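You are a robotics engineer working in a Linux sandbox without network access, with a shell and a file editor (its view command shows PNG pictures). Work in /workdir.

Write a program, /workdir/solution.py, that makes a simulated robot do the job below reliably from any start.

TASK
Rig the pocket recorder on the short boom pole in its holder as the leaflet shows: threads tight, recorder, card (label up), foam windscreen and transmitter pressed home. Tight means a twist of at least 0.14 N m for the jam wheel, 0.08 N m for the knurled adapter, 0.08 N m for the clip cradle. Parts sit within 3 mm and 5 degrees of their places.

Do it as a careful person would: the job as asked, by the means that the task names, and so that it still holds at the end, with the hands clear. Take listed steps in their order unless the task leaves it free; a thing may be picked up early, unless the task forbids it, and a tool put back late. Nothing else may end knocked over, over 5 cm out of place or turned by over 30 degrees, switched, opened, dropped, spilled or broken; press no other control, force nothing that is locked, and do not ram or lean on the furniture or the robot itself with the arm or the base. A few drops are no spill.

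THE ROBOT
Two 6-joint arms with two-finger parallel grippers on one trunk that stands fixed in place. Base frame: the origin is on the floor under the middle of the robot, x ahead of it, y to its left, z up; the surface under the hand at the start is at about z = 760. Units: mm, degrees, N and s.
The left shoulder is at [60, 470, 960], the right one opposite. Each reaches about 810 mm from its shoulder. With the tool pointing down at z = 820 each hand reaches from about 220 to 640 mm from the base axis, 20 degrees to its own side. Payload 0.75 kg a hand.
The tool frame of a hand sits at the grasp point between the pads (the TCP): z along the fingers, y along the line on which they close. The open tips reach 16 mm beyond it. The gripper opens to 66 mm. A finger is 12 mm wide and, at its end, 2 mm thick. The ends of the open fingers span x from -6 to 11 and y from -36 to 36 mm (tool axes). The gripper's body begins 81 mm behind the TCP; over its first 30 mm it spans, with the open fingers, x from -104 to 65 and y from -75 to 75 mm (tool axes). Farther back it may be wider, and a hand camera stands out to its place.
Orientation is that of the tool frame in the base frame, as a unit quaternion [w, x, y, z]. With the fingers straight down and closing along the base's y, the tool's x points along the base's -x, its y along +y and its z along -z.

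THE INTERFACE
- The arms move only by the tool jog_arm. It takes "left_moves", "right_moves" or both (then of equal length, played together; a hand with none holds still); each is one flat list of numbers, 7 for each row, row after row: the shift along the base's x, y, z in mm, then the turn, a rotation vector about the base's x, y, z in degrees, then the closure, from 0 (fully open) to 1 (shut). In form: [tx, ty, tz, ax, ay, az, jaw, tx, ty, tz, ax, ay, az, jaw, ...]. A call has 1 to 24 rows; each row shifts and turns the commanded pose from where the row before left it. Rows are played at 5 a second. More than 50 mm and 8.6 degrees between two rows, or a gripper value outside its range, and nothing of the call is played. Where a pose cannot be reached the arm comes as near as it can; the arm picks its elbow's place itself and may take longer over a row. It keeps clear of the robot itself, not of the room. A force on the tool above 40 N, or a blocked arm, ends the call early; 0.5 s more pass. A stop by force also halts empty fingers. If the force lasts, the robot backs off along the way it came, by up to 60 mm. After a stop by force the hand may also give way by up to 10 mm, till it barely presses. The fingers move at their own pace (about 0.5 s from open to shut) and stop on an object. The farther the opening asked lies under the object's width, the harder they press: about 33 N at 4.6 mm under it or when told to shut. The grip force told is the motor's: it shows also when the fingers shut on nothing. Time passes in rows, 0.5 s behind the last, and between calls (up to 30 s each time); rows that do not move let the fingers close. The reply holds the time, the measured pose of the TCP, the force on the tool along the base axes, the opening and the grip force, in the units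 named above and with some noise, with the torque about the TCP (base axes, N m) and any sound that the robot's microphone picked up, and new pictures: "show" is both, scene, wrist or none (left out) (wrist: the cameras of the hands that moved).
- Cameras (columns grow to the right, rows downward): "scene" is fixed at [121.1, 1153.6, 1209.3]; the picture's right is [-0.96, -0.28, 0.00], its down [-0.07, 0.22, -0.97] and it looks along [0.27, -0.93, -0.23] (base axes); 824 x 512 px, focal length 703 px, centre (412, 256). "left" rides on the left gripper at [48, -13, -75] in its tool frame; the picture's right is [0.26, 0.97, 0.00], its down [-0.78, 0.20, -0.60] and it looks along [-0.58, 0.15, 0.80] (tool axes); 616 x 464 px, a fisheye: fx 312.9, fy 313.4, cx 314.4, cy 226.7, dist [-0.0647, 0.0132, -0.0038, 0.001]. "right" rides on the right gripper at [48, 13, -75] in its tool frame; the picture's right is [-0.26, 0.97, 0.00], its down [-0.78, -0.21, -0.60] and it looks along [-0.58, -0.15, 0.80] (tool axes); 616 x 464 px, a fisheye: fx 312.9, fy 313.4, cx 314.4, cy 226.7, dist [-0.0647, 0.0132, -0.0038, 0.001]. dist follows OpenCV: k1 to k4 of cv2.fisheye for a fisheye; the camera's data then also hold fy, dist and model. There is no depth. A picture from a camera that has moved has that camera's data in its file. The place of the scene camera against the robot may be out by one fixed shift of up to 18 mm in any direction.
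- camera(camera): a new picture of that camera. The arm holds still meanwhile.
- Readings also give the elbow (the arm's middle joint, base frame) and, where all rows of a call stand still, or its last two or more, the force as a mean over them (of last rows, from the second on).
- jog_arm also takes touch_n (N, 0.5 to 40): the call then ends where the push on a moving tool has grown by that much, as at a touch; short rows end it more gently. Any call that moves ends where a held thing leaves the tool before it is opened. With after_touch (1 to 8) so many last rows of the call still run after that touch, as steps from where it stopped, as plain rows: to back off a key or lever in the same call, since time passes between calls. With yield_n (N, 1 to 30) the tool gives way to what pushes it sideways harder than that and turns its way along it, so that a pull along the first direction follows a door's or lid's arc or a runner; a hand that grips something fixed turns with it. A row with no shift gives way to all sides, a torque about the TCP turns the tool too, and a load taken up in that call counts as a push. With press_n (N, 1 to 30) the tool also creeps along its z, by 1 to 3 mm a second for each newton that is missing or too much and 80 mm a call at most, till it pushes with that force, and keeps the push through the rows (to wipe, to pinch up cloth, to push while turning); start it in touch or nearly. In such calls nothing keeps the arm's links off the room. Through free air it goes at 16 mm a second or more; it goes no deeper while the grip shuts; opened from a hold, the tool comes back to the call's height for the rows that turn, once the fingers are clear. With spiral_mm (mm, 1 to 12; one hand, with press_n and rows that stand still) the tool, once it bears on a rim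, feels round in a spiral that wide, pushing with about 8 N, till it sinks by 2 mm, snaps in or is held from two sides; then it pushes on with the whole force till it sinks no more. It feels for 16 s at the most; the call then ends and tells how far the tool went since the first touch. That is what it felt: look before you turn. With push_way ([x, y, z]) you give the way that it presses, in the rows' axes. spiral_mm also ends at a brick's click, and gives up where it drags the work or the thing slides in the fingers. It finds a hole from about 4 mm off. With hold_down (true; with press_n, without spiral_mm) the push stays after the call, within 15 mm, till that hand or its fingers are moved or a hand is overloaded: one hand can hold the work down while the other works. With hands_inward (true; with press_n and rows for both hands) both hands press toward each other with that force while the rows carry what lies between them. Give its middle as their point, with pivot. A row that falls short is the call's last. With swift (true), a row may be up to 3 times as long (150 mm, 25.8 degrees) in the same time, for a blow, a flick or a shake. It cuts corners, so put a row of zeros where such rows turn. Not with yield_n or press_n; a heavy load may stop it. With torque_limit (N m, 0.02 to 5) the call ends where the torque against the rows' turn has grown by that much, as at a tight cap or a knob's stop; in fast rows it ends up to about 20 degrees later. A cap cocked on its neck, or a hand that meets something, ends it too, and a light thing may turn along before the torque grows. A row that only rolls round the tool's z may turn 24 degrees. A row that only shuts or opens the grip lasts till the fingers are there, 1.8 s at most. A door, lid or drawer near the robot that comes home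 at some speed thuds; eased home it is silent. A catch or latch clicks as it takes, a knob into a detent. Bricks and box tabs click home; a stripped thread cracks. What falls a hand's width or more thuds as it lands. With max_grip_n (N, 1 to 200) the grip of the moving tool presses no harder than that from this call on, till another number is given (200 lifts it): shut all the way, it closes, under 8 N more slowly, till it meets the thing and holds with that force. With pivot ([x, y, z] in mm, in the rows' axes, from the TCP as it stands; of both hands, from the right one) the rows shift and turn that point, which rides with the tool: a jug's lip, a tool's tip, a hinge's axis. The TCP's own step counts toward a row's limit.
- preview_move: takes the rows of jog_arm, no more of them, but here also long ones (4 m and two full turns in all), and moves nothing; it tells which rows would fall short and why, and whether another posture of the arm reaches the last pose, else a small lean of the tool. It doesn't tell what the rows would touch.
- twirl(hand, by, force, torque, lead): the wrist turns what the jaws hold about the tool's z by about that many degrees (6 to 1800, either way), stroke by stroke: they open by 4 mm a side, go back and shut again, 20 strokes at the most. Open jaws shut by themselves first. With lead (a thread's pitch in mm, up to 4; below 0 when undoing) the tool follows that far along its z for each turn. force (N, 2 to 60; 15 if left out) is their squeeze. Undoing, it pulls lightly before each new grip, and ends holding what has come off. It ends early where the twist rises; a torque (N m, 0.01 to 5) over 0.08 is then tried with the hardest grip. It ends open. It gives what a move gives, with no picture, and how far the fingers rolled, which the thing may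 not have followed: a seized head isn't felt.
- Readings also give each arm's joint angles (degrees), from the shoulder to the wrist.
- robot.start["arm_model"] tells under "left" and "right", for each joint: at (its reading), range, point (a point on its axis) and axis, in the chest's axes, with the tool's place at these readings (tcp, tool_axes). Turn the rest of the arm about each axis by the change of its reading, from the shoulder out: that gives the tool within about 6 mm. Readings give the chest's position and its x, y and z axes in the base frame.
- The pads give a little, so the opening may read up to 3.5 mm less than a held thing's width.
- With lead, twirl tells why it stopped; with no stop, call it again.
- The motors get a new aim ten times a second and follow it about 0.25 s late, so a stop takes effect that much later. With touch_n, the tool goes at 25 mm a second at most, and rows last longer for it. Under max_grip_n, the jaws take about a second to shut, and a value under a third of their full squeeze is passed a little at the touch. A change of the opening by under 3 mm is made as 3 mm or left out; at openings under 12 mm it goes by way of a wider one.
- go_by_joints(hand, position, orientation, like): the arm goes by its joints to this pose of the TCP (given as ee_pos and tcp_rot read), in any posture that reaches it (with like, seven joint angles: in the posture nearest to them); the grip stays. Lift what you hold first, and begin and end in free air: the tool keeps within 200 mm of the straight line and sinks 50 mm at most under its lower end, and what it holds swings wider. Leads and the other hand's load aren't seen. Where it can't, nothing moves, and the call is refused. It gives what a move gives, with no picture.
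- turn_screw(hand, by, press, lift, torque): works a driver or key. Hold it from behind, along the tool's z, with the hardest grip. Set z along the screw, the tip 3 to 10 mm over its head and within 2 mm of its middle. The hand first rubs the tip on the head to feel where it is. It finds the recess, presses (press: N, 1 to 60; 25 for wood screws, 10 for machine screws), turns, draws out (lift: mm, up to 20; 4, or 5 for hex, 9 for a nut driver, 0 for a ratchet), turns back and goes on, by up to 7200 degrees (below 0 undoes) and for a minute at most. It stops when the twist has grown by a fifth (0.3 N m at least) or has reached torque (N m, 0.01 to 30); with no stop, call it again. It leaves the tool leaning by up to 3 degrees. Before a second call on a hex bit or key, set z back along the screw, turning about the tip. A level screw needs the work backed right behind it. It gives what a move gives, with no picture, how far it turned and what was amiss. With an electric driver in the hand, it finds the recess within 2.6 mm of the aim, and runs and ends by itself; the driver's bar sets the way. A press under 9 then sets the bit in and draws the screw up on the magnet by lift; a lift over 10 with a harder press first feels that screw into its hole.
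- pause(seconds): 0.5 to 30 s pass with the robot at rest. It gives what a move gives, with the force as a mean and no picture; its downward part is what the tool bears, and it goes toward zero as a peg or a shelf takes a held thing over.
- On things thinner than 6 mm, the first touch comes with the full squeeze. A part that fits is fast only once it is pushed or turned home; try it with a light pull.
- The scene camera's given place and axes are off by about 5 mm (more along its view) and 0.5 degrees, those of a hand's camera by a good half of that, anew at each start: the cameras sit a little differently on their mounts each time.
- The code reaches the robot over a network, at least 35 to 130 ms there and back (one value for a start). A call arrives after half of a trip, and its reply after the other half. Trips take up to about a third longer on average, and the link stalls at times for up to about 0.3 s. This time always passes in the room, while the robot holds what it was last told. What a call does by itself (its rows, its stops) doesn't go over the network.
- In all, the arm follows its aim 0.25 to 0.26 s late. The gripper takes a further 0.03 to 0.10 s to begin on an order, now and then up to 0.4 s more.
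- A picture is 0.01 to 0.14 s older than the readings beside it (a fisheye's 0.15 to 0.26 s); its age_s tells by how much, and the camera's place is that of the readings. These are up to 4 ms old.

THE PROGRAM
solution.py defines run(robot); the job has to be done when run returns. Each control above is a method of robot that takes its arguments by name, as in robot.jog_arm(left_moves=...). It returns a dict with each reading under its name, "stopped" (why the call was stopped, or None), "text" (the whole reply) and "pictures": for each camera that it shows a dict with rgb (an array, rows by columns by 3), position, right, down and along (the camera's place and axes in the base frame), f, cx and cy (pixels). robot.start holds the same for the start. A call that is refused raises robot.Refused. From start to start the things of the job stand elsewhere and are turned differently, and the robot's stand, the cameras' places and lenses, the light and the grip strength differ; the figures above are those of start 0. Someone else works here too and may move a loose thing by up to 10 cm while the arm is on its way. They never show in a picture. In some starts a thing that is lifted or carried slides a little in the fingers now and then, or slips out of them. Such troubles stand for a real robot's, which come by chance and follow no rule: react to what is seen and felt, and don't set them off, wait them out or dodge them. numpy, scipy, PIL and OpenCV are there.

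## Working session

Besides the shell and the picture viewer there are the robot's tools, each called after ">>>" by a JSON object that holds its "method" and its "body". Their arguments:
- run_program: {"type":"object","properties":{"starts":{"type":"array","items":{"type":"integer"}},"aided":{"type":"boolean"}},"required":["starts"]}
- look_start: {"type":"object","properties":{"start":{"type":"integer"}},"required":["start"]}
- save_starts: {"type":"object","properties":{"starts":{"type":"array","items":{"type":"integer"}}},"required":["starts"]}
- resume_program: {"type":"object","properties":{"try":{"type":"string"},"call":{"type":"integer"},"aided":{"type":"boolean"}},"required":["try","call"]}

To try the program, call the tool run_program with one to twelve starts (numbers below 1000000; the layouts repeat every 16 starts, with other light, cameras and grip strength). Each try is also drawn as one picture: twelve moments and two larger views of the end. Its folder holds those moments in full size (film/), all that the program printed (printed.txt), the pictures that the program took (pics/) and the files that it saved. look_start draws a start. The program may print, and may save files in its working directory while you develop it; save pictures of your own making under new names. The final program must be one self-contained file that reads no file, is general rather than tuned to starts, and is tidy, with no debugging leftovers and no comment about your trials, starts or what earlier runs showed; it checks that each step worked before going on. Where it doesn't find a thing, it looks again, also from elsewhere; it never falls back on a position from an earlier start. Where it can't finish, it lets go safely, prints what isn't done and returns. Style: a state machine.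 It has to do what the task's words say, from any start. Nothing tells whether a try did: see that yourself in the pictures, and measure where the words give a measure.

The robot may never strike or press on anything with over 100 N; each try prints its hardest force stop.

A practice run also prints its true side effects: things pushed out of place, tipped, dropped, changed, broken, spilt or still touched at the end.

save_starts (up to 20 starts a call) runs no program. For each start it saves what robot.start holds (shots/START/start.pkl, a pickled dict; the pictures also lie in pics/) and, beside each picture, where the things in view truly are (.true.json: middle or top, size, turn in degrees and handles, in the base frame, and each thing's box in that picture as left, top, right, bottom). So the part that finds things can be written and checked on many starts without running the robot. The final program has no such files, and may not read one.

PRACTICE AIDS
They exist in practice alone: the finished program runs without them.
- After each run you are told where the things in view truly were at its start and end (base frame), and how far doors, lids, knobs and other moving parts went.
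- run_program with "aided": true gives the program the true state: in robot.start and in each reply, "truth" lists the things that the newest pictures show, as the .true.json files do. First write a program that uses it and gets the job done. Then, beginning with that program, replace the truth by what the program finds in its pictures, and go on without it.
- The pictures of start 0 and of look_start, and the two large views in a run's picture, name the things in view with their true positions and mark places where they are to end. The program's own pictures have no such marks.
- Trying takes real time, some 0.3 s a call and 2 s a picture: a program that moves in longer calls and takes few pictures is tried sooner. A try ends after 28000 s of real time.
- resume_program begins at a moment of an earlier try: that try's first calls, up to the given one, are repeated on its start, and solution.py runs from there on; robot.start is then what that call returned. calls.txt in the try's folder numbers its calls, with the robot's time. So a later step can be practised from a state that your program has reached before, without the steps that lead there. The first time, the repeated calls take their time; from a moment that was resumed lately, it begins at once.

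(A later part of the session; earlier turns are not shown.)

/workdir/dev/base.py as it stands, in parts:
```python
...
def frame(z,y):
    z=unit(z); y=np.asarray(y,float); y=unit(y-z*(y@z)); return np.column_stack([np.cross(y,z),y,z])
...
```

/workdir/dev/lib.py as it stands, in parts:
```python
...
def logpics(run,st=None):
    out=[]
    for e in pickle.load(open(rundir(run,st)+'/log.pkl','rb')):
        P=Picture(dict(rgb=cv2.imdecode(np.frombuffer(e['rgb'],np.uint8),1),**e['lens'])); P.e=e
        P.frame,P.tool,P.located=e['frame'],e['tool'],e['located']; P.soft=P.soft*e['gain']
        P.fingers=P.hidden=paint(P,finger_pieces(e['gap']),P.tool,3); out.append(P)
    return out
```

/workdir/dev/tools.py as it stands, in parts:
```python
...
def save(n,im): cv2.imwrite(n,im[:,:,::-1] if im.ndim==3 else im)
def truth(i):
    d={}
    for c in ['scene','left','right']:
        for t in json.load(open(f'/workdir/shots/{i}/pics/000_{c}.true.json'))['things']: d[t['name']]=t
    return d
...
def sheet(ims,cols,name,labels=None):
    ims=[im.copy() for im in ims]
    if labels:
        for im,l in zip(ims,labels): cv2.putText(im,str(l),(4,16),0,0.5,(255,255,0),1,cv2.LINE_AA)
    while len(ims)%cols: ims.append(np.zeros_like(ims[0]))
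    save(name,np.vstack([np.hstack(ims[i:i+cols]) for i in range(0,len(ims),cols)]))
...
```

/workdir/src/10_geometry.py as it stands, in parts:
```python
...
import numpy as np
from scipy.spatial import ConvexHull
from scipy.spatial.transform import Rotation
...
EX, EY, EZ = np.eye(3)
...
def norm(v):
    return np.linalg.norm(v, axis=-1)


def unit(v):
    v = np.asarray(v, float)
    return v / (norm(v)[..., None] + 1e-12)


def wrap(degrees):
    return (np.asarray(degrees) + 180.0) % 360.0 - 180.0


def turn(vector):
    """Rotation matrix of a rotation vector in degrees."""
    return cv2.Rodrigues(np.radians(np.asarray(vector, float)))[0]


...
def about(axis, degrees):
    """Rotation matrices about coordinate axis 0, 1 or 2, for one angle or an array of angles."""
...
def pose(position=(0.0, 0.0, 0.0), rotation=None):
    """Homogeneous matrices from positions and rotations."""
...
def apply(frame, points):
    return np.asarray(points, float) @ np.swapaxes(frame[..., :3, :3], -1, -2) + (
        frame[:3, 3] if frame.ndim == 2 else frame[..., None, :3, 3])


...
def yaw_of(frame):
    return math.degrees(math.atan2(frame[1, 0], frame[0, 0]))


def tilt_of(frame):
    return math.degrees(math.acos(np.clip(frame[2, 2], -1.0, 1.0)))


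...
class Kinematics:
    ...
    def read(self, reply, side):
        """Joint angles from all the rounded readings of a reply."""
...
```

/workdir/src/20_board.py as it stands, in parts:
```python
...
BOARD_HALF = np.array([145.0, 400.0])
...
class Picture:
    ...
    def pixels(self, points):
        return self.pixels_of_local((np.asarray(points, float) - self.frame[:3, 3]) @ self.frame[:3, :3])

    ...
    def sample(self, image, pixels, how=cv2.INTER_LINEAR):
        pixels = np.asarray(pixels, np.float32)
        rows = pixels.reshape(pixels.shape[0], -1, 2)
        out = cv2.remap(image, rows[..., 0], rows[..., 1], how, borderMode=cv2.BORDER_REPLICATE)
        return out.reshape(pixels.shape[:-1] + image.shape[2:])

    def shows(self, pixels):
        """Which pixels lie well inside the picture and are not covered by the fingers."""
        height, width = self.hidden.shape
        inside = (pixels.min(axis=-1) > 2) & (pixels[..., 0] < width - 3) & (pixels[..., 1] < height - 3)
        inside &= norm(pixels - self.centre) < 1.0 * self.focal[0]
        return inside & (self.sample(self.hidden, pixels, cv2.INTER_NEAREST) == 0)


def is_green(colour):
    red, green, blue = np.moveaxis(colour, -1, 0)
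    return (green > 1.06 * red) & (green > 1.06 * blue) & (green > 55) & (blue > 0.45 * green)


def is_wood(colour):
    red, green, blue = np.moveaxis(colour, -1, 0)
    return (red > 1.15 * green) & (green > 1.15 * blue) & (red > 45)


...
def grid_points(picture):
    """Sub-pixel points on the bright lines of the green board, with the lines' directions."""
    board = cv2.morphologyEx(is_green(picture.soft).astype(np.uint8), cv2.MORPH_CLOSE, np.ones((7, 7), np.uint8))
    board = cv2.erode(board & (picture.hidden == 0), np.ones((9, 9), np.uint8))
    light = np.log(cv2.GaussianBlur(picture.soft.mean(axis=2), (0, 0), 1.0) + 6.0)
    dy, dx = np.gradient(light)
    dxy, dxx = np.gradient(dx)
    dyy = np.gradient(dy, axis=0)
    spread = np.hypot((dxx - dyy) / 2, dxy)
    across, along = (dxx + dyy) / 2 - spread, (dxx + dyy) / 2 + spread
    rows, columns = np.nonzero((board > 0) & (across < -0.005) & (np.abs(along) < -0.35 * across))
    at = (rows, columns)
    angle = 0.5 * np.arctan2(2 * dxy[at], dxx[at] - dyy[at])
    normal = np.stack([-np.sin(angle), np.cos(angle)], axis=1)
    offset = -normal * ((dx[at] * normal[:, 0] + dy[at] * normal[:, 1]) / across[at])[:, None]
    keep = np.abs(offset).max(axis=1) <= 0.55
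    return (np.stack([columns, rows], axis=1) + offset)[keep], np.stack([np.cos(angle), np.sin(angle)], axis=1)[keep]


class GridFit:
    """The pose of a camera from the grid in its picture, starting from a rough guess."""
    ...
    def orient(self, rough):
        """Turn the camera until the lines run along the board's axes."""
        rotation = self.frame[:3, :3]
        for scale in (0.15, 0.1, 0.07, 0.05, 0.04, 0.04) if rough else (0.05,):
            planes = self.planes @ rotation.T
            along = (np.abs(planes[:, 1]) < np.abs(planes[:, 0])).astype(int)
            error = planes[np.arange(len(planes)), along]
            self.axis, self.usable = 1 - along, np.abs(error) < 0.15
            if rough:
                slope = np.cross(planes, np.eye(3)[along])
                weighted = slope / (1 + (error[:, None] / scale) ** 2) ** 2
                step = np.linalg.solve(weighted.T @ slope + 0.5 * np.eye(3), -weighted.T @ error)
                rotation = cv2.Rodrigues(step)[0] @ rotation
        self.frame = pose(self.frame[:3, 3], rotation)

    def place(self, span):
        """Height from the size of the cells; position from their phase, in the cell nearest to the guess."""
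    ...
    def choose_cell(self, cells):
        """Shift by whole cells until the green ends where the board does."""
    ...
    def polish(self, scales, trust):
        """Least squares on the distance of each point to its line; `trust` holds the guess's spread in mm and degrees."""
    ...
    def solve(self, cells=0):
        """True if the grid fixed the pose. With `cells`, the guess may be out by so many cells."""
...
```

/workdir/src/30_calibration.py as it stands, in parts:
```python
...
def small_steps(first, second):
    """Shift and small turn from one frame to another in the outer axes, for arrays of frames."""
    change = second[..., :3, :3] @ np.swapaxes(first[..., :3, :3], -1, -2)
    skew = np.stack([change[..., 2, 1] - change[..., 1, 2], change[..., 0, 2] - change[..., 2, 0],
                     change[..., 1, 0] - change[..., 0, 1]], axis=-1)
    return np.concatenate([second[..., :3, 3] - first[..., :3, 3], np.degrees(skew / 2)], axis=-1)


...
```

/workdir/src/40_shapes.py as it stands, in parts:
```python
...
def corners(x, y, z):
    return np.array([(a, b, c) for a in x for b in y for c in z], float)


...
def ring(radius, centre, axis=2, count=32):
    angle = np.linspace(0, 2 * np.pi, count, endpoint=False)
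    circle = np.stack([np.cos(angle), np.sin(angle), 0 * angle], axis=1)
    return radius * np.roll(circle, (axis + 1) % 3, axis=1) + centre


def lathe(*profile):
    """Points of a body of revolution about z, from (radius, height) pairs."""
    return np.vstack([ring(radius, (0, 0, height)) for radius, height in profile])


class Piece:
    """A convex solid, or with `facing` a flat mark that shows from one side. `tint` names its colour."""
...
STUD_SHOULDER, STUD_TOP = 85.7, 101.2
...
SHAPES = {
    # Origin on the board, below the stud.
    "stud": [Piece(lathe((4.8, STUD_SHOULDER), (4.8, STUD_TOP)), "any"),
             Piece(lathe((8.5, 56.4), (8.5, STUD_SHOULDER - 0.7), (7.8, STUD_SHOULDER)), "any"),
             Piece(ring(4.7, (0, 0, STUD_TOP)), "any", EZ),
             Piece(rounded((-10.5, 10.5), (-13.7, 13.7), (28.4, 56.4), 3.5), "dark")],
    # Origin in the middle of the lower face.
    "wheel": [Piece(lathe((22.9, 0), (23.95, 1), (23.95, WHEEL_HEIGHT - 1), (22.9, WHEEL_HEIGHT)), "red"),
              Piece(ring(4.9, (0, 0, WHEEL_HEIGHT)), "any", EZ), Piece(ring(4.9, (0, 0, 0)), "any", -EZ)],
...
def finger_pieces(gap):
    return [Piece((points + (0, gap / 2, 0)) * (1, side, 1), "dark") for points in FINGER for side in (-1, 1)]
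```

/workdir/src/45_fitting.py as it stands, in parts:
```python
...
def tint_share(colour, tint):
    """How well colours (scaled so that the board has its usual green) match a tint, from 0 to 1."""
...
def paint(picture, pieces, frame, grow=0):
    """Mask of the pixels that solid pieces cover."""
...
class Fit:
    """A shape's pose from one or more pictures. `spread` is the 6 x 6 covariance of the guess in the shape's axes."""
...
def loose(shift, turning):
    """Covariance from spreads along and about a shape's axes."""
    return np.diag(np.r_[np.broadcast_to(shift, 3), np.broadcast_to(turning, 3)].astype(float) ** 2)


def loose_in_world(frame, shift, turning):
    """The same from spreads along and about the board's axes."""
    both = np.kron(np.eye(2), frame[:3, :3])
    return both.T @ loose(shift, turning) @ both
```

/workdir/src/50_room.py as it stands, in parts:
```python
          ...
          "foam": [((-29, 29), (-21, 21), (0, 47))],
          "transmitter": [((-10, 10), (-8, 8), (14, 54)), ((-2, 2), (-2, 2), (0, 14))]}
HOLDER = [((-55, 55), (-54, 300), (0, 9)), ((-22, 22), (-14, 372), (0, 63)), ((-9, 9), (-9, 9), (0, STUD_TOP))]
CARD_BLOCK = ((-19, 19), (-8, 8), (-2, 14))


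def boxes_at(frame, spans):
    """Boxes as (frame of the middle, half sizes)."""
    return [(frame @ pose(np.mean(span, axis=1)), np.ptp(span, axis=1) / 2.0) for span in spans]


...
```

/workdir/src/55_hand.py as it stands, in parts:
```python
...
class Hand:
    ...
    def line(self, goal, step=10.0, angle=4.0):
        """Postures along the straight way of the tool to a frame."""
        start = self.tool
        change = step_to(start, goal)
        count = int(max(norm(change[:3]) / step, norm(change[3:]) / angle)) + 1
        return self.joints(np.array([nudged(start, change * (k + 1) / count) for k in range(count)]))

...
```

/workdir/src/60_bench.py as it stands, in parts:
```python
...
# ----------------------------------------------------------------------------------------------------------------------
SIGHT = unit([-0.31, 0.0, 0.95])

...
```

>>> {"method": "run_program", "body": {"starts": [0,8], "aided": true}}

```text
start 0: the program ran to its end; ended at 62 s after 42 calls; force stops 0; side effects: none; picture: runs/007_start0/film.png
truly, at the start (base frame, mm): jam wheel middle [437.0, -171.0, 776.0], turned -14.0 degrees; knurled adapter middle [365.0, 81.0, 780.0], turned -100.0 degrees; clip cradle middle [408.0, 174.0, 790.0], turned -81.0 degrees; pocket recorder middle [422.0, -29.0, 786.0], turned -19.0 degrees; recorder card middle [388.0, -380.0, 789.0], turned -90.0 degrees; foam windscreen middle [538.0, -400.0, 792.0], turned -90.0 degrees; plug-in transmitter middle [375.0, -260.0, 779.0], turned -90.0 degrees; short boom pole middle [538.0, 58.0, 821.0], turned -180.0 degrees; work board middle [463.0, -100.0, 773.0], turned -90.0 degrees; fur windscreen middle [670.0, -180.0, 812.0], turned 12.0 degrees; card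 flap middle [772.0, -223.0, 836.0], turned to 0.9 degrees (shut 0.0, open 140.0); audio recorder middle [759.0, -212.0, 801.0], turned 12.0 degrees; leaflet middle [723.0, 184.0, 893.0], turned -88.0 degrees
truly, at the end (base frame, mm): jam wheel middle [437.0, -171.0, 776.0], turned -14.0 degrees; knurled adapter middle [365.0, 81.0, 780.0], turned -100.0 degrees; clip cradle middle [408.0, 174.0, 790.0], turned -81.0 degrees; pocket recorder middle [422.0, -29.0, 786.0], turned -19.0 degrees; recorder card middle [388.0, -380.0, 789.0], turned -90.0 degrees; foam windscreen middle [538.0, -400.0, 792.0], turned -90.0 degrees; plug-in transmitter middle [375.0, -260.0, 779.0], turned -90.0 degrees; work board middle [463.0, -100.0, 773.0], turned -90.0 degrees; short boom pole middle [538.0, 58.0, 821.0], turned -180.0 degrees; fur windscreen middle [670.0, -180.0, 812.0], turned 12.0 degrees; menu key middle [726.0, -204.0, 838.0], slid to -0.0 (shut 0.0, open 1.0); level rocker middle [745.0, -213.0, 837.0], turned to -0.0 degrees (shut 0.0, open 8.0); leaflet middle [723.0, 184.0, 893.0], turned -88.0 degrees; audio recorder middle [759.0, -212.0, 801.0], turned 12.0 degrees; lock wheel middle [776.0, -160.0, 800.0], turned to 0.0 degrees (shut 0.0, open 180.0); card flap middle [772.0, -223.0, 836.0], turned to 0.9 degrees (shut 0.0, open 140.0)
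truly, parts that move: card flap turns from 0 (shut) to 140 (open) degrees: 0.9 at the start, 0.9 to 0.9 on the way, 0.9 at the end; rail clamp slides from -35 (shut) to 135 (open) mm: -0 at the start, -0 to -0 on the way, -0 at the end; red wing screw turns from 0 (shut) to 120 (open) degrees: 0 at the start, 0 to 0 on the way, 0 at the end; clapper stick turns from 0 (shut) to 45 (open) degrees: 0 at the start, 0 to 0 on the way, 0 at the end; big lock collar turns from 0 (shut) to 120 (open) degrees: 0 at the start, 0 to 0 on the way, 0 at the end; small lock collar turns from 0 (shut) to 120 (open) degrees: 0 at the start, 0 to 0 on the way, 0 at the end; cable tie strap turns from 0 (shut) to 80 (open) degrees: -0 at the start, -0 to -0 on the way, -0 at the end; lock wheel turns from 0 (shut) to 180 (open) degrees: 0 at the start, 0 to 0 on the way, 0 at the end
12 [42] 24

start 8: the program ran to its end; ended at 65 s after 38 calls; force stops 0; side effects: none; picture: runs/007_start8/film.png
truly, at the start (base frame, mm): jam wheel middle [312.0, 169.0, 776.0], turned -129.0 degrees; knurled adapter middle [401.0, 97.0, 780.0], turned -113.0 degrees; clip cradle middle [356.0, 303.0, 791.0], turned -153.0 degrees; pocket recorder middle [449.0, -101.0, 786.0], turned -105.0 degrees; recorder card middle [338.0, -180.0, 789.0], turned -90.0 degrees; foam windscreen middle [488.0, -200.0, 792.0], turned -90.0 degrees; plug-in transmitter middle [325.0, -60.0, 779.0], turned -90.0 degrees; work board middle [413.0, 100.0, 773.0], turned -90.0 degrees; fur windscreen middle [652.0, 57.0, 812.0], turned 14.0 degrees; short boom pole middle [488.0, 257.0, 821.0], turned 180.0 degrees; audio recorder middle [743.0, 30.0, 801.0], turned 14.0 degrees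; record key middle [752.0, 7.0, 821.0], slid to -0.0 (shut 0.0, open 1.0); card flap middle [756.0, 20.0, 836.0], turned to 0.9 degrees (shut 0.0, open 140.0)
truly, at the end (base frame, mm): jam wheel middle [312.0, 169.0, 776.0], turned -129.0 degrees; knurled adapter middle [401.0, 97.0, 780.0], turned -113.0 degrees; clip cradle middle [356.0, 303.0, 791.0], turned -153.0 degrees; pocket recorder middle [449.0, -101.0, 786.0], turned -105.0 degrees; recorder card middle [338.0, -180.0, 789.0], turned -90.0 degrees; foam windscreen middle [488.0, -200.0, 792.0], turned -90.0 degrees; plug-in transmitter middle [325.0, -60.0, 779.0], turned -90.0 degrees; work board middle [413.0, 100.0, 773.0], turned -90.0 degrees; fur windscreen middle [652.0, 57.0, 812.0], turned 14.0 degrees; audio recorder middle [743.0, 30.0, 801.0], turned 14.0 degrees; record key middle [752.0, 7.0, 821.0], slid to -0.0 (shut 0.0, open 1.0); stop key middle [750.0, 7.0, 781.0], slid to -0.0 (shut 0.0, open 1.0); short boom pole middle [488.0, 257.0, 821.0], turned 180.0 degrees; power switch middle [770.0, -4.0, 785.0], slid to 0.0 (shut 0.0, open 9.0); recorder cradle middle [767.0, 36.0, 800.0], turned 15.0 degrees; leaflet middle [690.0, 424.0, 893.0], turned -86.0 degrees
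truly, parts that move: record key slides from 0 (shut) to 1 (open) mm: -0 at the start, -0 to -0 on the way, -0 at the end; card flap turns from 0 (shut) to 140 (open) degrees: 0.9 at the start, 0.9 to 0.9 on the way, 0.9 at the end; red wing screw turns from 0 (shut) to 120 (open) degrees: 0 at the start, 0 to 0 on the way, 0 at the end; rail clamp slides from -35 (shut) to 135 (open) mm: -0 at the start, -0 to -0 on the way, -0 at the end; big lock collar turns from 0 (shut) to 120 (open) degrees: 0 at the start, 0 to 0 on the way, 0 at the end; lock wheel turns from 0 (shut) to 180 (open) degrees: 0 at the start, 0 to 0 on the way, 0 at the end; play key slides from 0 (shut) to 1 (open) mm: -0 at the start, -0 to -0 on the way, -0 at the end; stop key slides from 0 (shut) to 1 (open) mm: -0 at the start, -0 to -0 on the way, -0 at the end
12 [38] 24
```

```bash
cd /workdir/dev; cat ../runs/007_start0/notes.txt; cat ../runs/007_start8/notes.txt | tail -16; python - <<'E'
from lib import *
S=logpics(7,0)
sheet([cv2.resize(P.rgb,None,fx=.6,fy=.6,interpolation=cv2.INTER_AREA) for P in S],4,'/tmp/a.png',range(len(S)))
E
```

```text
[ 455. -105.  771.]
look 0 call 4 left False [-0.1  0.1  0.1  0.   0.  -0. ]
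look 1 call 7 left True [-6.4  2.1  2.4 -2.5  3.4 -0.1]
look 2 call 10 left True [-1.8  2.  -1.3 -0.1 -0.1 -0.1]
look 3 call 13 left True [-0.2 -0.4  0.1 -0.1 -0.3 -0.1]
look 4 call 16 left True [ 1.3 -0.1 -0.4 -0.1 -0.   0. ]
look 5 call 19 left True [ 0.5 -1.1  1.1  0.1 -0.   0.1]
look 6 call 23 left True [ 0.6  0.5 -0.6 -0.3  0.   0.1]
look 7 call 27 right True [-10.   -0.8   1.2  -1.2  -1.1  -5.1]
look 8 call 30 right True [ 6.5  3.8 -0.   0.   1.1  0.1]
look 9 call 33 right True [-3.2  2.  -1.2 -0.3 -0.3 -0. ]
look 10 call 36 right True [-0.3  1.  -0.2 -0.1 -0.2  0.1]
look 11 call 39 right True [ 0.2  0.7 -0.4  0.1  0.  -0.1]
look 12 call 42 right True [-1.  -0.1 -0.2  0.2 -0.2  0.1]
right [466.8 -99.7 767.8   0.    0.9  -0.3  -0.4  -0.9   5.2  -0.2  -0.1  -0.    3.8   0.4  -1.7  -0.2   0.1   0.1]
left [ 460.7 -105.2  769.7    1.1   -0.2    0.1   -3.5    0.5    2.2    0.1   -0.1   -0.2   -0.3   -1.6   -0.4   -0.3    0.1   -0.1]
[415.  75. 771.]
look 0 call 4 left True [  6.5 -22.7   6.7   1.6   2.2  -0.5]
look 1 call 7 left True [-1.8 -0.7 -1.   0.2 -0.4 -0.5]
look 2 call 10 left True [ 0.  -0.5  0.2  0.1  0.1  0.1]
look 3 call 13 left True [-0.3 -0.3  0.6 -0.2  0.  -0.3]
look 4 call 16 left True [-0.1 -2.1  2.5 -0.1  0.   0.1]
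look 5 call 19 left True [ 0.3 -1.9  0.2  0.1  0.1 -0. ]
look 6 call 23 right True [  4.  -29.    2.9   2.3   1.8  -5.3]
look 7 call 26 right True [ 0.4  2.4 -0.9  0.   0.2  0.1]
look 8 call 29 right True [-2.   0.1  0.5  0.1 -0.4 -0.2]
look 9 call 32 right True [ 0.3 -0.5 -0.5  0.2  0.2 -0.1]
look 10 call 35 right True [-0.6  0.5  0.8  0.1 -0.2  0.1]
look 11 call 38 right True [ 1.   0.9 -0.   0.1  0.2 -0.1]
right [411.7 104.4 769.1  -1.1  -0.2   0.3   3.7  -0.1   3.2   0.1  -0.1  -0.1  -0.3  -3.1  -0.7  -0.2   0.1   0.1]
left [406.2  98.7 770.4  -0.4   0.6  -0.3   1.1   2.5   0.2  -0.3  -0.1  -0.2   0.8  -0.7  -4.5   0.2  -0.1  -0.4]
```

View /tmp/a.png

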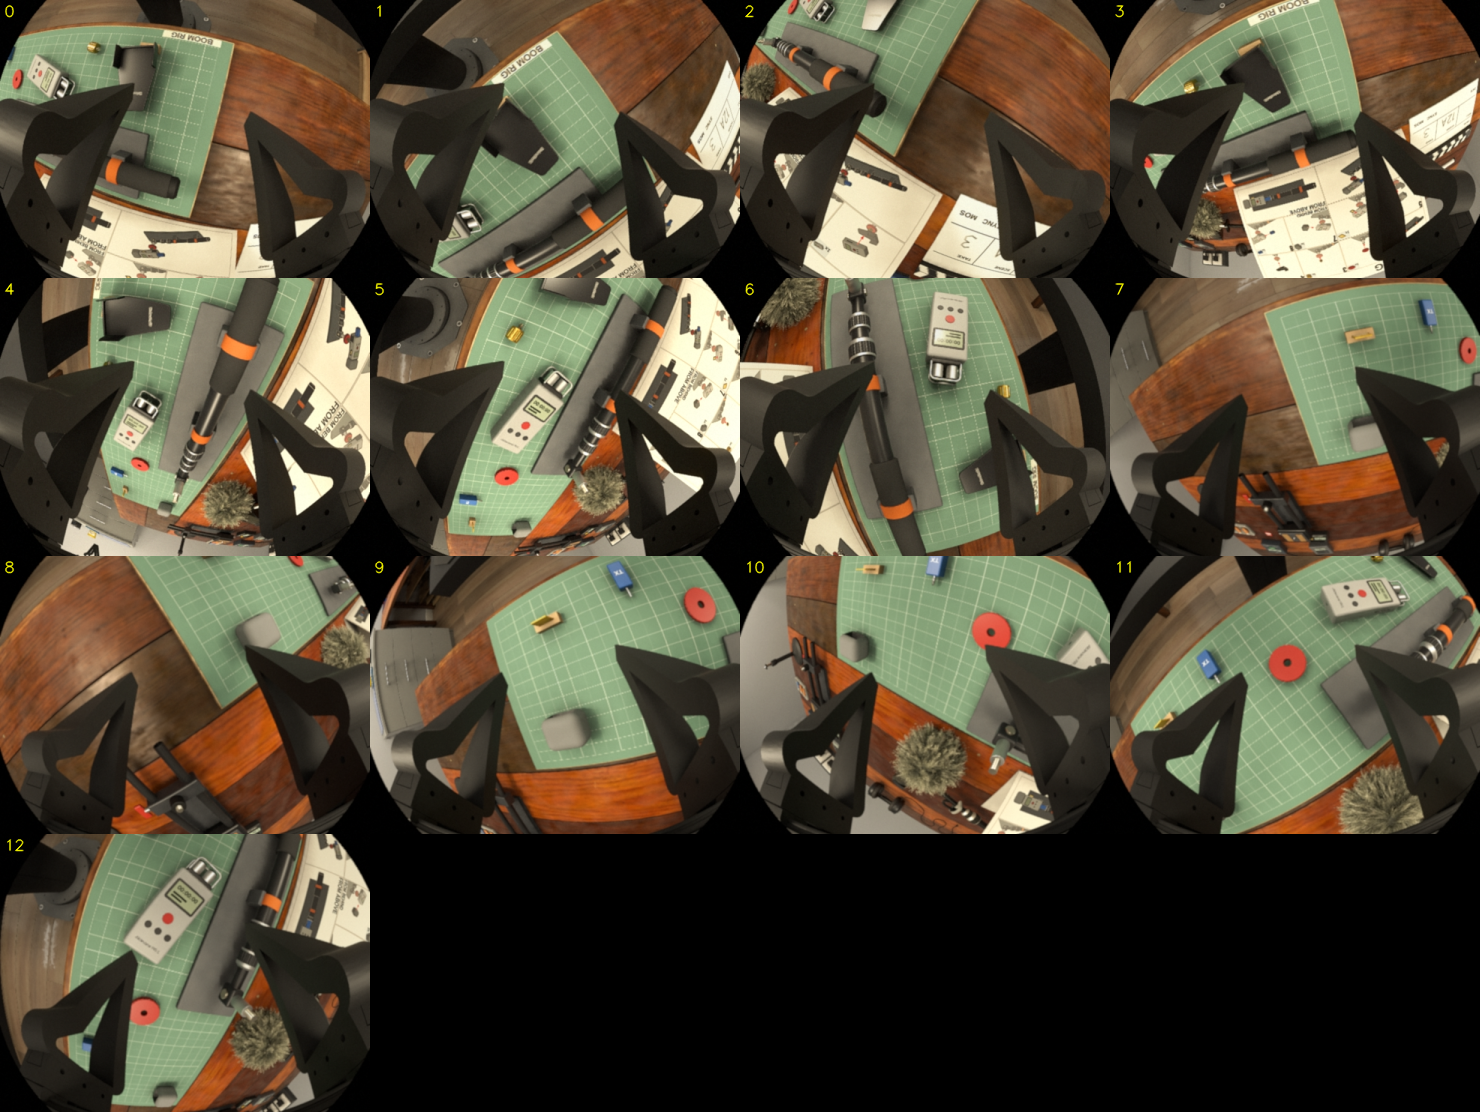

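```bash
cd /workdir/dev; python - <<'E'
from lib import *
S=logpics(7,0); P=S[0]; P.soft/=P.e['gain']; P.hidden=paint(P,finger_pieces(66),P.tool,14)
g=GridFit(P,P.frame.copy()); print(len(g.points)); g.orient(True); print(small_steps(P.frame,g.frame)); g.place(25); print(small_steps(P.frame,g.frame)); print(g.choose_cell(4),small_steps(P.frame,g.frame)); g.guess=g.frame.copy()
print(g.polish((3,2,1.2,.8,.6,.6),(10,5)),small_steps(P.frame,g.frame))
im=P.rgb.copy()
for p,u,a in zip(g.points,g.usable,g.axis): im[int(p[1]),int(p[0])]=(255,0,0) if not u else ((0,0,255) if a else (255,0,255))
save('/tmp/a.png',im)
E
```

```text
1993
[ 0.    0.    0.   -8.47  1.26  0.92]
[  7.69   0.28 -16.75  -8.47   1.26   0.92]
153 [-12.13  20.28 -16.75  -8.47   1.26   0.92]
0 [-9.54 12.86 -3.43 -6.34  0.9   0.06]
```

```bash
cd /workdir/dev; python - <<'E'
from lib import *
S=logpics(7,0); P=S[0]; P.soft/=P.e['gain']; P.hidden=paint(P,finger_pieces(66),P.tool,14)
g=GridFit(P,P.frame.copy())
R=turn([-2.5,3.4,-.1])@P.frame[:3,:3]
pl=g.planes@R.T; al=(np.abs(pl[:,1])<np.abs(pl[:,0])).astype(int); e=pl[np.arange(len(pl)),al]
im=cv2.resize(P.rgb,None,fx=2,fy=2)//2
for p,x in zip(g.points,e): cv2.circle(im,(int(2*p[0]),int(2*p[1])),1,(255,0,0) if x>.03 else (0,0,255) if x<-.03 else (255,255,255),-1)
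save('/tmp/a.png',im[:760,:860])
print(np.percentile(e,[5,25,50,75,95])*57)
E
```

```text
[-10.94  -3.01   0.53   4.7   23.33]
```

View /tmp/a.png

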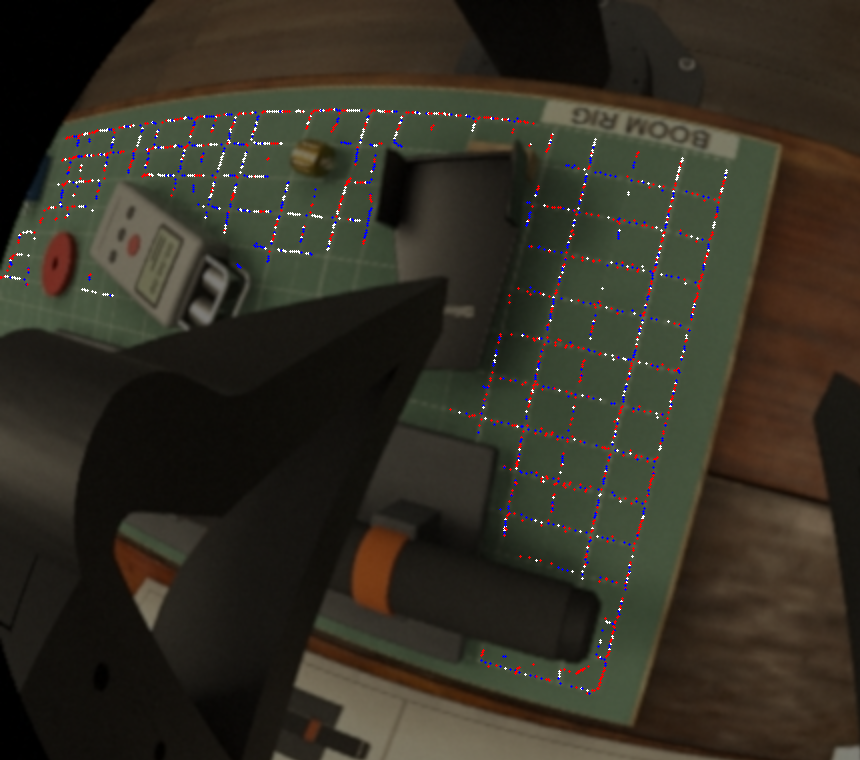

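```bash
cd /workdir/dev; python - <<'E'
s=open('/workdir/src/20_board.py').read()
s=s.replace('''    return (np.stack([columns, rows], axis=1) + offset)[keep], np.stack([np.cos(angle), np.sin(angle)], axis=1)[keep]
''','''    points, ways = (np.stack([columns, rows], axis=1) + offset)[keep], np.exp(1j * angle[keep])
    if len(points) < 50:
        return points[:0], points[:0]
    near = cKDTree(points).query(points, 24)[1]
    offsets = (points[near] - points[:, None]) @ np.array([1.0, 1j])
    same = ((np.abs((offsets / ways[:, None]).imag) < 1.0 + 0.15 * np.abs(offsets)) & (np.abs(offsets) < 12.0)
            & (np.abs((ways[near] / ways[:, None]).real) > 0.9))
    offsets -= (same * offsets).sum(axis=1, keepdims=True) / same.sum(axis=1, keepdims=True)
    angle, keep = 0.5 * np.angle((same * offsets ** 2).sum(axis=1)), same.sum(axis=1) >= 5
    return points[keep], np.stack([np.cos(angle), np.sin(angle)], axis=1)[keep]
''')
s=s.replace("for scale in (0.15, 0.1, 0.07, 0.05, 0.04, 0.04) if rough","for scale in (0.15, 0.1, 0.07, 0.05, 0.04, 0.03, 0.03) if rough")
open('/workdir/src/20_board.py','w').write(s)
s=open('/workdir/src/10_geometry.py').read()
s=s.replace("import ConvexHull","import ConvexHull, cKDTree")
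open('/workdir/src/10_geometry.py','w').write(s)
s=open('/workdir/src/60_bench.py').read()
s=s.replace("SIGHT = unit([-0.31, 0.0, 0.95])","SIGHT = unit([-0.25, 0.0, 0.97])")
open('/workdir/src/60_bench.py','w').write(s)
E
python - <<'E'
from lib import *
rng=np.random.default_rng(0)
for st in (0,8):
  S=logpics(7,st)
  for i,P in enumerate(S):
    P.soft/=P.e['gain']; P.hidden=paint(P,finger_pieces(66),P.tool,14); r=[]
    for k in range(5):
        G=pose(P.frame[:3,3]+rng.normal(0,1,3)*(20,20,6),turn(rng.normal(0,2.5,3))@P.frame[:3,:3]) if P.located else P.frame
        g=GridFit(P,G.copy()); ok=g.solve(4); e=small_steps(P.frame,g.frame)
        r.append(f"{int(ok)}:{norm(e[:3]):.1f}")
    print(st,i,len(g.points),g.support,r)
E
```

```text
0 0 1736 695 ['1:7.5', '1:7.5', '1:7.5', '1:7.5', '1:7.5']
0 1 2049 938 ['1:0.1', '1:0.1', '1:0.1', '1:0.1', '1:0.1']
0 2 1555 745 ['1:0.4', '1:0.4', '1:0.4', '1:0.4', '1:0.4']
0 3 1724 771 ['1:0.5', '1:0.5', '1:0.5', '1:0.5', '1:0.5']
0 4 1675 0 ['0:1.7', '0:1.6', '0:1.6', '0:1.6', '0:1.6']
0 5 2846 0 ['0:2.5', '0:2.4', '0:2.5', '0:2.5', '0:2.5']
0 6 2210 1049 ['1:0.1', '1:0.1', '1:0.1', '1:0.1', '1:0.1']
0 7 2485 1194 ['1:0.0', '1:0.0', '1:0.0', '1:0.0', '1:0.0']
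0 8 2774 1278 ['1:0.3', '1:0.3', '1:0.3', '1:0.3', '1:0.3']
0 9 4196 2074 ['1:0.1', '1:0.1', '1:0.1', '1:0.1', '1:0.1']
0 10 4595 2101 ['1:0.1', '1:0.1', '1:0.1', '1:0.1', '1:0.1']
0 11 5114 0 ['0:20.3', '0:20.3', '0:20.3', '0:2.5', '0:20.3']
0 12 3066 0 ['0:1.0', '0:1.1', '0:1.0', '0:1.0', '0:1.0']
8 0 2521 1130 ['1:0.1', '1:0.1', '1:0.1', '1:0.1', '1:0.1']
8 1 1515 671 ['1:0.1', '1:0.1', '1:0.1', '1:0.1', '1:0.1']
8 2 3365 1602 ['1:0.1', '1:0.1', '1:0.1', '1:0.1', '1:0.1']
8 3 2268 1039 ['1:0.3', '1:0.3', '1:0.3', '1:0.3', '1:0.3']
8 4 3214 0 ['0:40.2', '0:60.2', '0:60.2', '0:60.2', '0:19.8']
8 5 4421 0 ['0:0.6', '0:0.6', '0:0.6', '0:0.6', '0:0.6']
8 6 1673 726 ['1:0.6', '1:0.6', '1:0.6', '1:0.6', '1:0.6']
8 7 1751 778 ['1:0.4', '1:0.4', '1:0.4', '1:0.4', '1:0.4']
8 8 2838 1304 ['1:0.1', '1:0.1', '1:0.1', '1:0.1', '1:0.1']
8 9 3014 1394 ['1:0.1', '1:0.1', '1:0.1', '1:0.1', '1:0.1']
8 10 3719 1797 ['1:0.0', '1:0.0', '1:0.0', '1:0.0', '1:0.0']
8 11 5638 0 ['0:2.9', '0:2.9', '0:2.9', '0:2.9', '0:2.9']
```

```bash
cd /workdir/dev; python - <<'E'
from lib import *
S=logpics(7,8)+logpics(7,0)[1:]
def mosaic(z,x0,x1,y0,y1,res,S=S):
    xs=np.arange(x1,x0,-res); ys=np.arange(y1,y0,-res); X,Y=np.meshgrid(xs,ys,indexing='ij'); W=np.stack([X,Y,0*X+z],-1)
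    best=np.full(X.shape,-1.); im=np.zeros(X.shape+(3,),np.uint8)
    for P in S:
        px=P.pixels(W); ok=P.shows(px); d=P.frame[:3,3]-W; sc=ok*unit(d)[...,2]
        c=P.sample(P.soft,px); m=sc>best; im[m]=np.clip(c[m],0,255); best=np.maximum(best,sc)
    for y in range(-400,401,50):
        u=int((y1-y)/res); cv2.line(im,(u,0),(u,8),(255,255,0)); cv2.putText(im,str(y),(u-12,20),0,.4,(255,255,0))
    for x in range(-140,141,20):
        v=int((x1-x)/res); cv2.line(im,(0,v),(8,v),(255,255,0)); cv2.putText(im,str(x),(10,v+4),0,.4,(255,255,0))
    return im
save('/tmp/a.png',np.vstack([mosaic(8,-160,160,-100,420,.5,S[:12]),mosaic(43,10,140,-100,420,.5,S)]))
E
```

```text
(no output)
```

View /tmp/a.png

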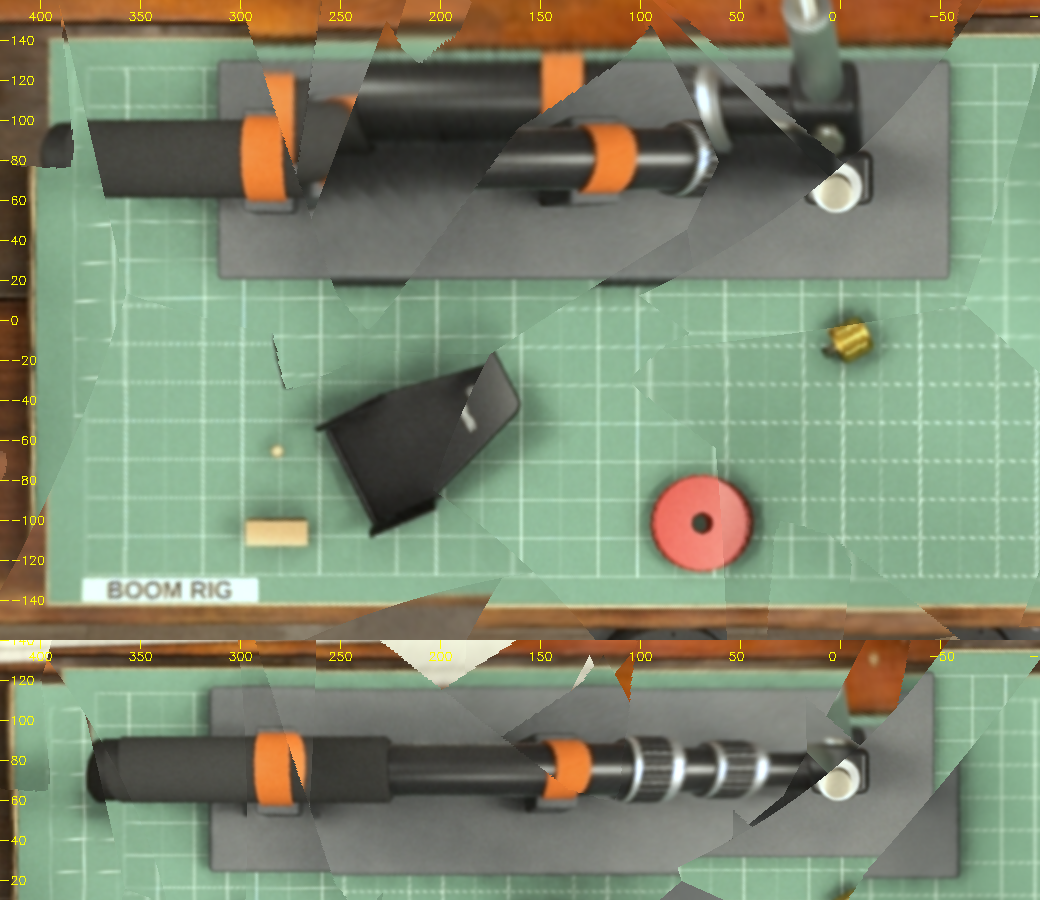

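```bash
cd /workdir; python - <<'E'
s=open('/workdir/src/40_shapes.py').read()
s=s.replace('''    # Origin in the middle of the lower face.
''','''    "holder": [Piece(corners((-54.5, 54.5), (-54, 310), (0, 8)), "dark"),
               Piece(np.vstack([ring(16, (0, y, 42.5), axis=1) for y in (225, 375)]), "dark"),
               Piece(np.vstack([ring(12, (0, y, 42.5), axis=1) for y in (-13, 225)]), "dark"),
               Piece(lathe((8.5, 8), (8.5, STUD_TOP)), "any")],
    # Origin in the middle of the lower face.
''')
open('/workdir/src/40_shapes.py','w').write(s)
s=open('/workdir/src/50_room.py').read()
s=s.replace('''          "transmitter": [((-10, 10), (-8, 8), (14, 54)), ((-2, 2), (-2, 2), (0, 14))]}
HOLDER = [((-55, 55), (-54, 300), (0, 9)), ((-22, 22), (-14, 372), (0, 63)), ((-9, 9), (-9, 9), (0, STUD_TOP))]
CARD_BLOCK = ((-19, 19), (-8, 8), (-2, 14))
''','''          "transmitter": [((-10, 10), (-8, 8), (14, 54)), ((-2, 2), (-2, 2), (0, 14))],
          "holder": [((-55, 55), (-54, 310), (0, 8.5)), ((-17, 17), (-14, 120), (0, 59)), ((-22, 22), (120, 376), (0, 62))],
          "stud": [((-8.5, 8.5), (-8.5, 8.5), (50, STUD_SHOULDER)), ((-5, 5), (-5, 5), (50, STUD_TOP))]}
''')
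open('/workdir/src/50_room.py','w').write(s)
E
cat > src/48_finding.py <<'E'
# ----------------------------------------------------------------------------------------------------------------------
# Finding the parts that lie about
# ----------------------------------------------------------------------------------------------------------------------
TABLE_LEVEL = -11.0
TAIL_DOWN = about(0, -20.5)[:, 2]
UPS = {"holder": [EZ], "wheel": [EZ], "adapter": [EY, EZ], "cradle": [TAIL_DOWN, EZ], "recorder": [EZ],
       "card": [EZ], "foam": [EY], "transmitter": [EY]}
CELL = 4.0
MAP = np.stack(np.meshgrid(np.arange(-200.0, 200.0, CELL), np.arange(-540.0, 540.0, CELL), indexing="ij"), axis=-1)


def solid_points(name):
    return np.vstack([piece.points for piece in SHAPES[name] if piece.facing is None])


def middle_of(name):
    points = solid_points(name)
    return (points.min(axis=0) + points.max(axis=0)) / 2


def resting(name, up, places, yaws):
    """Frames of a part that lies with one of its directions up and its middle over given places."""
    axis = np.cross(up, EZ)
    rotation = turn((unit(axis) if norm(axis) > 1e-6 else EX) * math.degrees(math.acos(np.clip(up[2], -1.0, 1.0))))
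    middle = rotation @ middle_of(name)
    lying = pose((-middle[0], -middle[1], -(solid_points(name) @ rotation[2]).min()), rotation)
    places = np.asarray(places, float)
    level = np.where((np.abs(places) < BOARD_HALF + 5).all(axis=-1), 0.0, TABLE_LEVEL)
    return pose(np.concatenate([places, level[..., None]], axis=-1), about(2, yaws)) @ lying


def inner_points(name, count=70):
    """Points spread through the pieces that have a part's main colour."""
    points = solid_points(name)
    cloud = np.random.default_rng(0).uniform(points.min(axis=0), points.max(axis=0), (60 * count, 3))
    inside = [(cloud @ piece.planes[:, :3].T + piece.planes[:, 3] < 0).all(axis=1)
              for piece in SHAPES[name] if piece.facing is None and piece.tint == SHAPES[name][0].tint]
    return cloud[np.any(inside, axis=0)][:count]


class Evidence:
    """How much the pictures agree that there is something of a given colour at a point."""

    def __init__(self, pictures, likeness, covers):
        self.pictures, self.layers = pictures, []
        for picture in pictures:
            known = picture.hidden.copy()
            for pieces, frame in covers:
                known |= paint(picture, pieces, frame, 3)
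            self.layers.append(np.dstack([likeness(picture.soft), 1.0 - known]).astype(np.float32))

    def weighed(self, points):
        total, weights = np.zeros(points.shape[:-1]), np.zeros(points.shape[:-1])
        for picture, layer in zip(self.pictures, self.layers):
            pixels = picture.pixels(points)
            share, free = np.moveaxis(picture.sample(layer, pixels), -1, 0)
            sight = picture.frame[:3, 3] - points
            weight = free * picture.shows(pixels) * np.maximum(unit(sight)[..., 2] - 0.25, 0.0) * (250.0 / norm(sight)) ** 2
            total, weights = total + share * weight, weights + weight
        return total, weights

    def at(self, points):
        total, weights = self.weighed(points)
        return total / (weights + 0.05)

    def level(self, height):
        return self.at(np.dstack([MAP, np.full(MAP.shape[:2], height)])).astype(np.float32)


def main_colour(name):
    tint = SHAPES[name][0].tint
    if tint == "pale":
        return lambda colour: np.maximum(tint_share(colour, tint) - 0.3, 0.0) / 0.7
    if tint == "dark":
        return lambda colour: tint_share(colour, tint) * ~(is_green(colour) | is_wood(colour))
    return lambda colour: tint_share(colour, tint)


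def best_views(pictures, point, count):
    """The pictures that show a point largest."""
    shown = [picture for picture in pictures if picture.shows(picture.pixels([point]))[0]]
    return sorted(shown, key=lambda picture: norm(picture.frame[:3, 3] - point))[:count]


def lying_spread(frame, shift=5.0, yaw=10.0):
    return loose_in_world(frame, (shift, shift, 1.0), (1.5, 1.5, yaw))


def search(name, pictures, covers, near=None, radius=1e3):
    """The best fit of a part to the blobs of its colour; its `merit` is over 0.3 or so for the real thing."""
    evidence, inner = Evidence(pictures, main_colour(name), covers), inner_points(name)
    lying = apply(resting(name, UPS[name][0], (0.0, 0.0), 0.0), inner)
    size = np.sqrt(np.prod(np.ptp(lying[:, :2], axis=0) + 4.0)) / CELL
    chart = evidence.level(lying[:, 2].mean())
    chart = cv2.GaussianBlur(chart, (0, 0), 0.25 * size) - 0.7 * cv2.GaussianBlur(chart, (0, 0), 0.9 * size)
    if near is not None:
        chart[norm(MAP - near[:2]) > radius] = 0.0
    steps = np.linspace(-1.0, 1.0, 5) * (2.0 + 0.6 * size)
    offsets, yaws = corners(steps, steps, (0,))[:, :2], np.arange(0.0, 360.0, 360.0 if name == "wheel" else 15.0)
    fits = []
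    for _ in range(4):
        cell = np.unravel_index(chart.argmax(), chart.shape)
        if chart[cell] < 0.08 or (fits and max(fit.merit for fit in fits) > 0.55):
            break
        chart[norm(MAP - MAP[cell]) < 0.8 * size * CELL + 8.0] = 0.0
        views = best_views(pictures, np.r_[MAP[cell], lying[:, 2].mean()], 4)
        for up in UPS[name]:
            frames = resting(name, up, (MAP[cell] + offsets)[None], yaws[:, None])
            scores = evidence.at(apply(frames.reshape(-1, 4, 4), inner)).mean(axis=1).reshape(frames.shape[:2])
            tops = scores.max(axis=1)
            for _ in range(4):
                index = tops.argmax()
                if tops[index] < max(0.25, 0.8 * scores.max()):
                    break
                tops[np.abs(wrap(yaws - yaws[index])) < 50.0] = 0.0
                guess = frames[index, scores[index].argmax()]
                fit = Fit(views, SHAPES[name], guess, lying_spread(guess, 5.0, 15.0), covers=covers)
                fit.merit = fit.quality * min(1.0, 1.5 * evidence.at(apply(fit.frame, inner)).mean(), 2.5 * fit.seen)
                fits.append(fit)
    return max(fits, key=lambda fit: fit.merit, default=None)


def find_holder(pictures):
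    """The holder lies along the board: match its footprint, then fit the stud."""
    chart = Evidence(pictures, main_colour("holder"), ()).level(8.0)
    plate = SHAPES["holder"][0]
    size = (np.ptp(plate.points, axis=0)[:2] / CELL).round().astype(int) | 1
    sums = [cv2.boxFilter(chart, -1, (int(size[1] + rim), int(size[0] + rim)), normalize=False) for rim in (0, 8)]
    score = (2.5 * sums[0] - 1.5 * sums[1]) * (np.abs(MAP) < BOARD_HALF).all(axis=2)
    guess = pose(np.r_[MAP[np.unravel_index(score.argmax(), score.shape)] - plate.centre[:2], 0.0])
    return Fit(pictures, SHAPES["holder"], guess, loose((6, 6, 0.3), (0.2, 0.2, 1.0)), (14, 10, 7, 5, 3, 2))


def find_blocks(pictures, covers):
    """Boxes round the wooden blocks that stand on the board."""
    chart = Evidence(pictures, lambda colour: 1.0 * is_wood(colour), covers).level(8.0)
    solid = (chart > 0.6) & (np.abs(MAP) < BOARD_HALF - 14).all(axis=2)
    count, labels = cv2.connectedComponents(solid.astype(np.uint8))
    spots = [MAP[labels == label] for label in range(1, count)]
    return boxes_at(np.eye(4), [np.c_[np.r_[cells.min(axis=0) - 2, 0], np.r_[cells.max(axis=0) + 2, 16]]
                                for cells in spots if len(cells) > 5])
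E
cd dev; cat >> lib.py <<'E'
NAMES={'wheel':'jam wheel','adapter':'knurled adapter','cradle':'clip cradle','recorder':'pocket recorder','card':'recorder card','foam':'foam windscreen','transmitter':'plug-in transmitter'}
def true_places(st):
    T=truth(st%16); b=np.array(T['work board']['centre'],float); b[2]=771
    return {k:(np.array(T[v]['centre'])-b,T[v]['yaw'],T[v]['tilt']) for k,v in NAMES.items()}
E
cat > t9.py <<'E'
from lib import *
def test(run,st,n=13):
    S=[P for P in logpics(run,st)[:n] if P.located]; T=true_places(st)
    t=time.time(); H=find_holder(S); print(st,'holder',H.frame[:3,3],round(H.quality,2),round(time.time()-t,1))
    covers=[(SHAPES['holder'],H.frame)]
    for n in ('wheel','transmitter','cradle','recorder','foam','adapter','card'):
        t=time.time(); f=search(n,S,covers)
        if f is None: print(n,None); continue
        print(f"  {n:12s} m{f.merit:.2f} q{f.quality:.2f} s{f.seen:.2f}",apply(f.frame,middle_of(n))-T[n][0],f"yaw {wrap(yaw_of(f.frame)-T[n][1]):.0f} tilt {tilt_of(f.frame):.0f}/{T[n][2]} {time.time()-t:.1f}s")
        covers.append((SHAPES[n],f.frame))
    print([ (f[:3,3],h) for f,h in find_blocks(S,covers)])
if __name__=='__main__':
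    for st in sys.argv[2:]: test(int(sys.argv[1]),int(st))
E
python t9.py 7 0 8
```

```text
0 holder [76.28 -0.05  0.36] 0.46 0.4
  wheel        m0.89 q0.89 s1.00 [-0.12 -0.16  0.07] yaw 13 tilt 1/0 0.1s
  transmitter  m0.74 q0.74 s1.00 [-0.62 -0.6   0.56] yaw 0 tilt 90/90 0.2s
  cradle       m0.58 q0.58 s1.00 [-0.33  1.08 -1.11] yaw 1 tilt 1/0 0.9s
  recorder     m0.66 q0.66 s1.00 [ 0.25  2.98 -0.01] yaw 0 tilt 0/0 1.5s
  foam         m0.48 q0.48 s1.00 [-1.64 -1.35 -0.47] yaw 1 tilt 90/90 1.1s
  adapter      m0.71 q0.71 s1.00 [-0.    0.61  0.23] yaw -92 tilt 90/90 0.6s
  card         m0.61 q0.61 s0.77 [ 0.34 -0.91 -3.02] yaw 179 tilt 1/0 0.3s
[]
8 holder [75.23  0.09  0.9 ] 0.51 0.3
  wheel        m0.85 q0.85 s1.00 [-0.52  0.63 -0.16] yaw 130 tilt 0/0 0.2s
  transmitter  m0.81 q0.81 s1.00 [-0.56 -0.58  0.48] yaw -0 tilt 90/90 0.3s
  cradle       m0.82 q0.82 s1.00 [-0.7   1.97 -0.03] yaw 0 tilt 20/21 0.9s
  recorder     m0.74 q0.74 s1.00 [ 2.7  -1.84 -0.29] yaw -0 tilt 0/0 0.5s
  foam         m0.49 q0.49 s1.00 [-1.13 -1.87 -0.4 ] yaw 0 tilt 92/90 1.3s
  adapter      m0.77 q0.77 s1.00 [0.5  0.63 0.38] yaw -39 tilt 90/90 0.6s
  card         m0.51 q0.51 s0.92 [-0.2  -1.48 -2.49] yaw 178 tilt 1/0 0.8s
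[(array([-104.,  282.,    8.]), array([ 2., 12.,  8.])), (array([ -78., -274.,    8.]), array([ 4., 12.,  8.]))]
```

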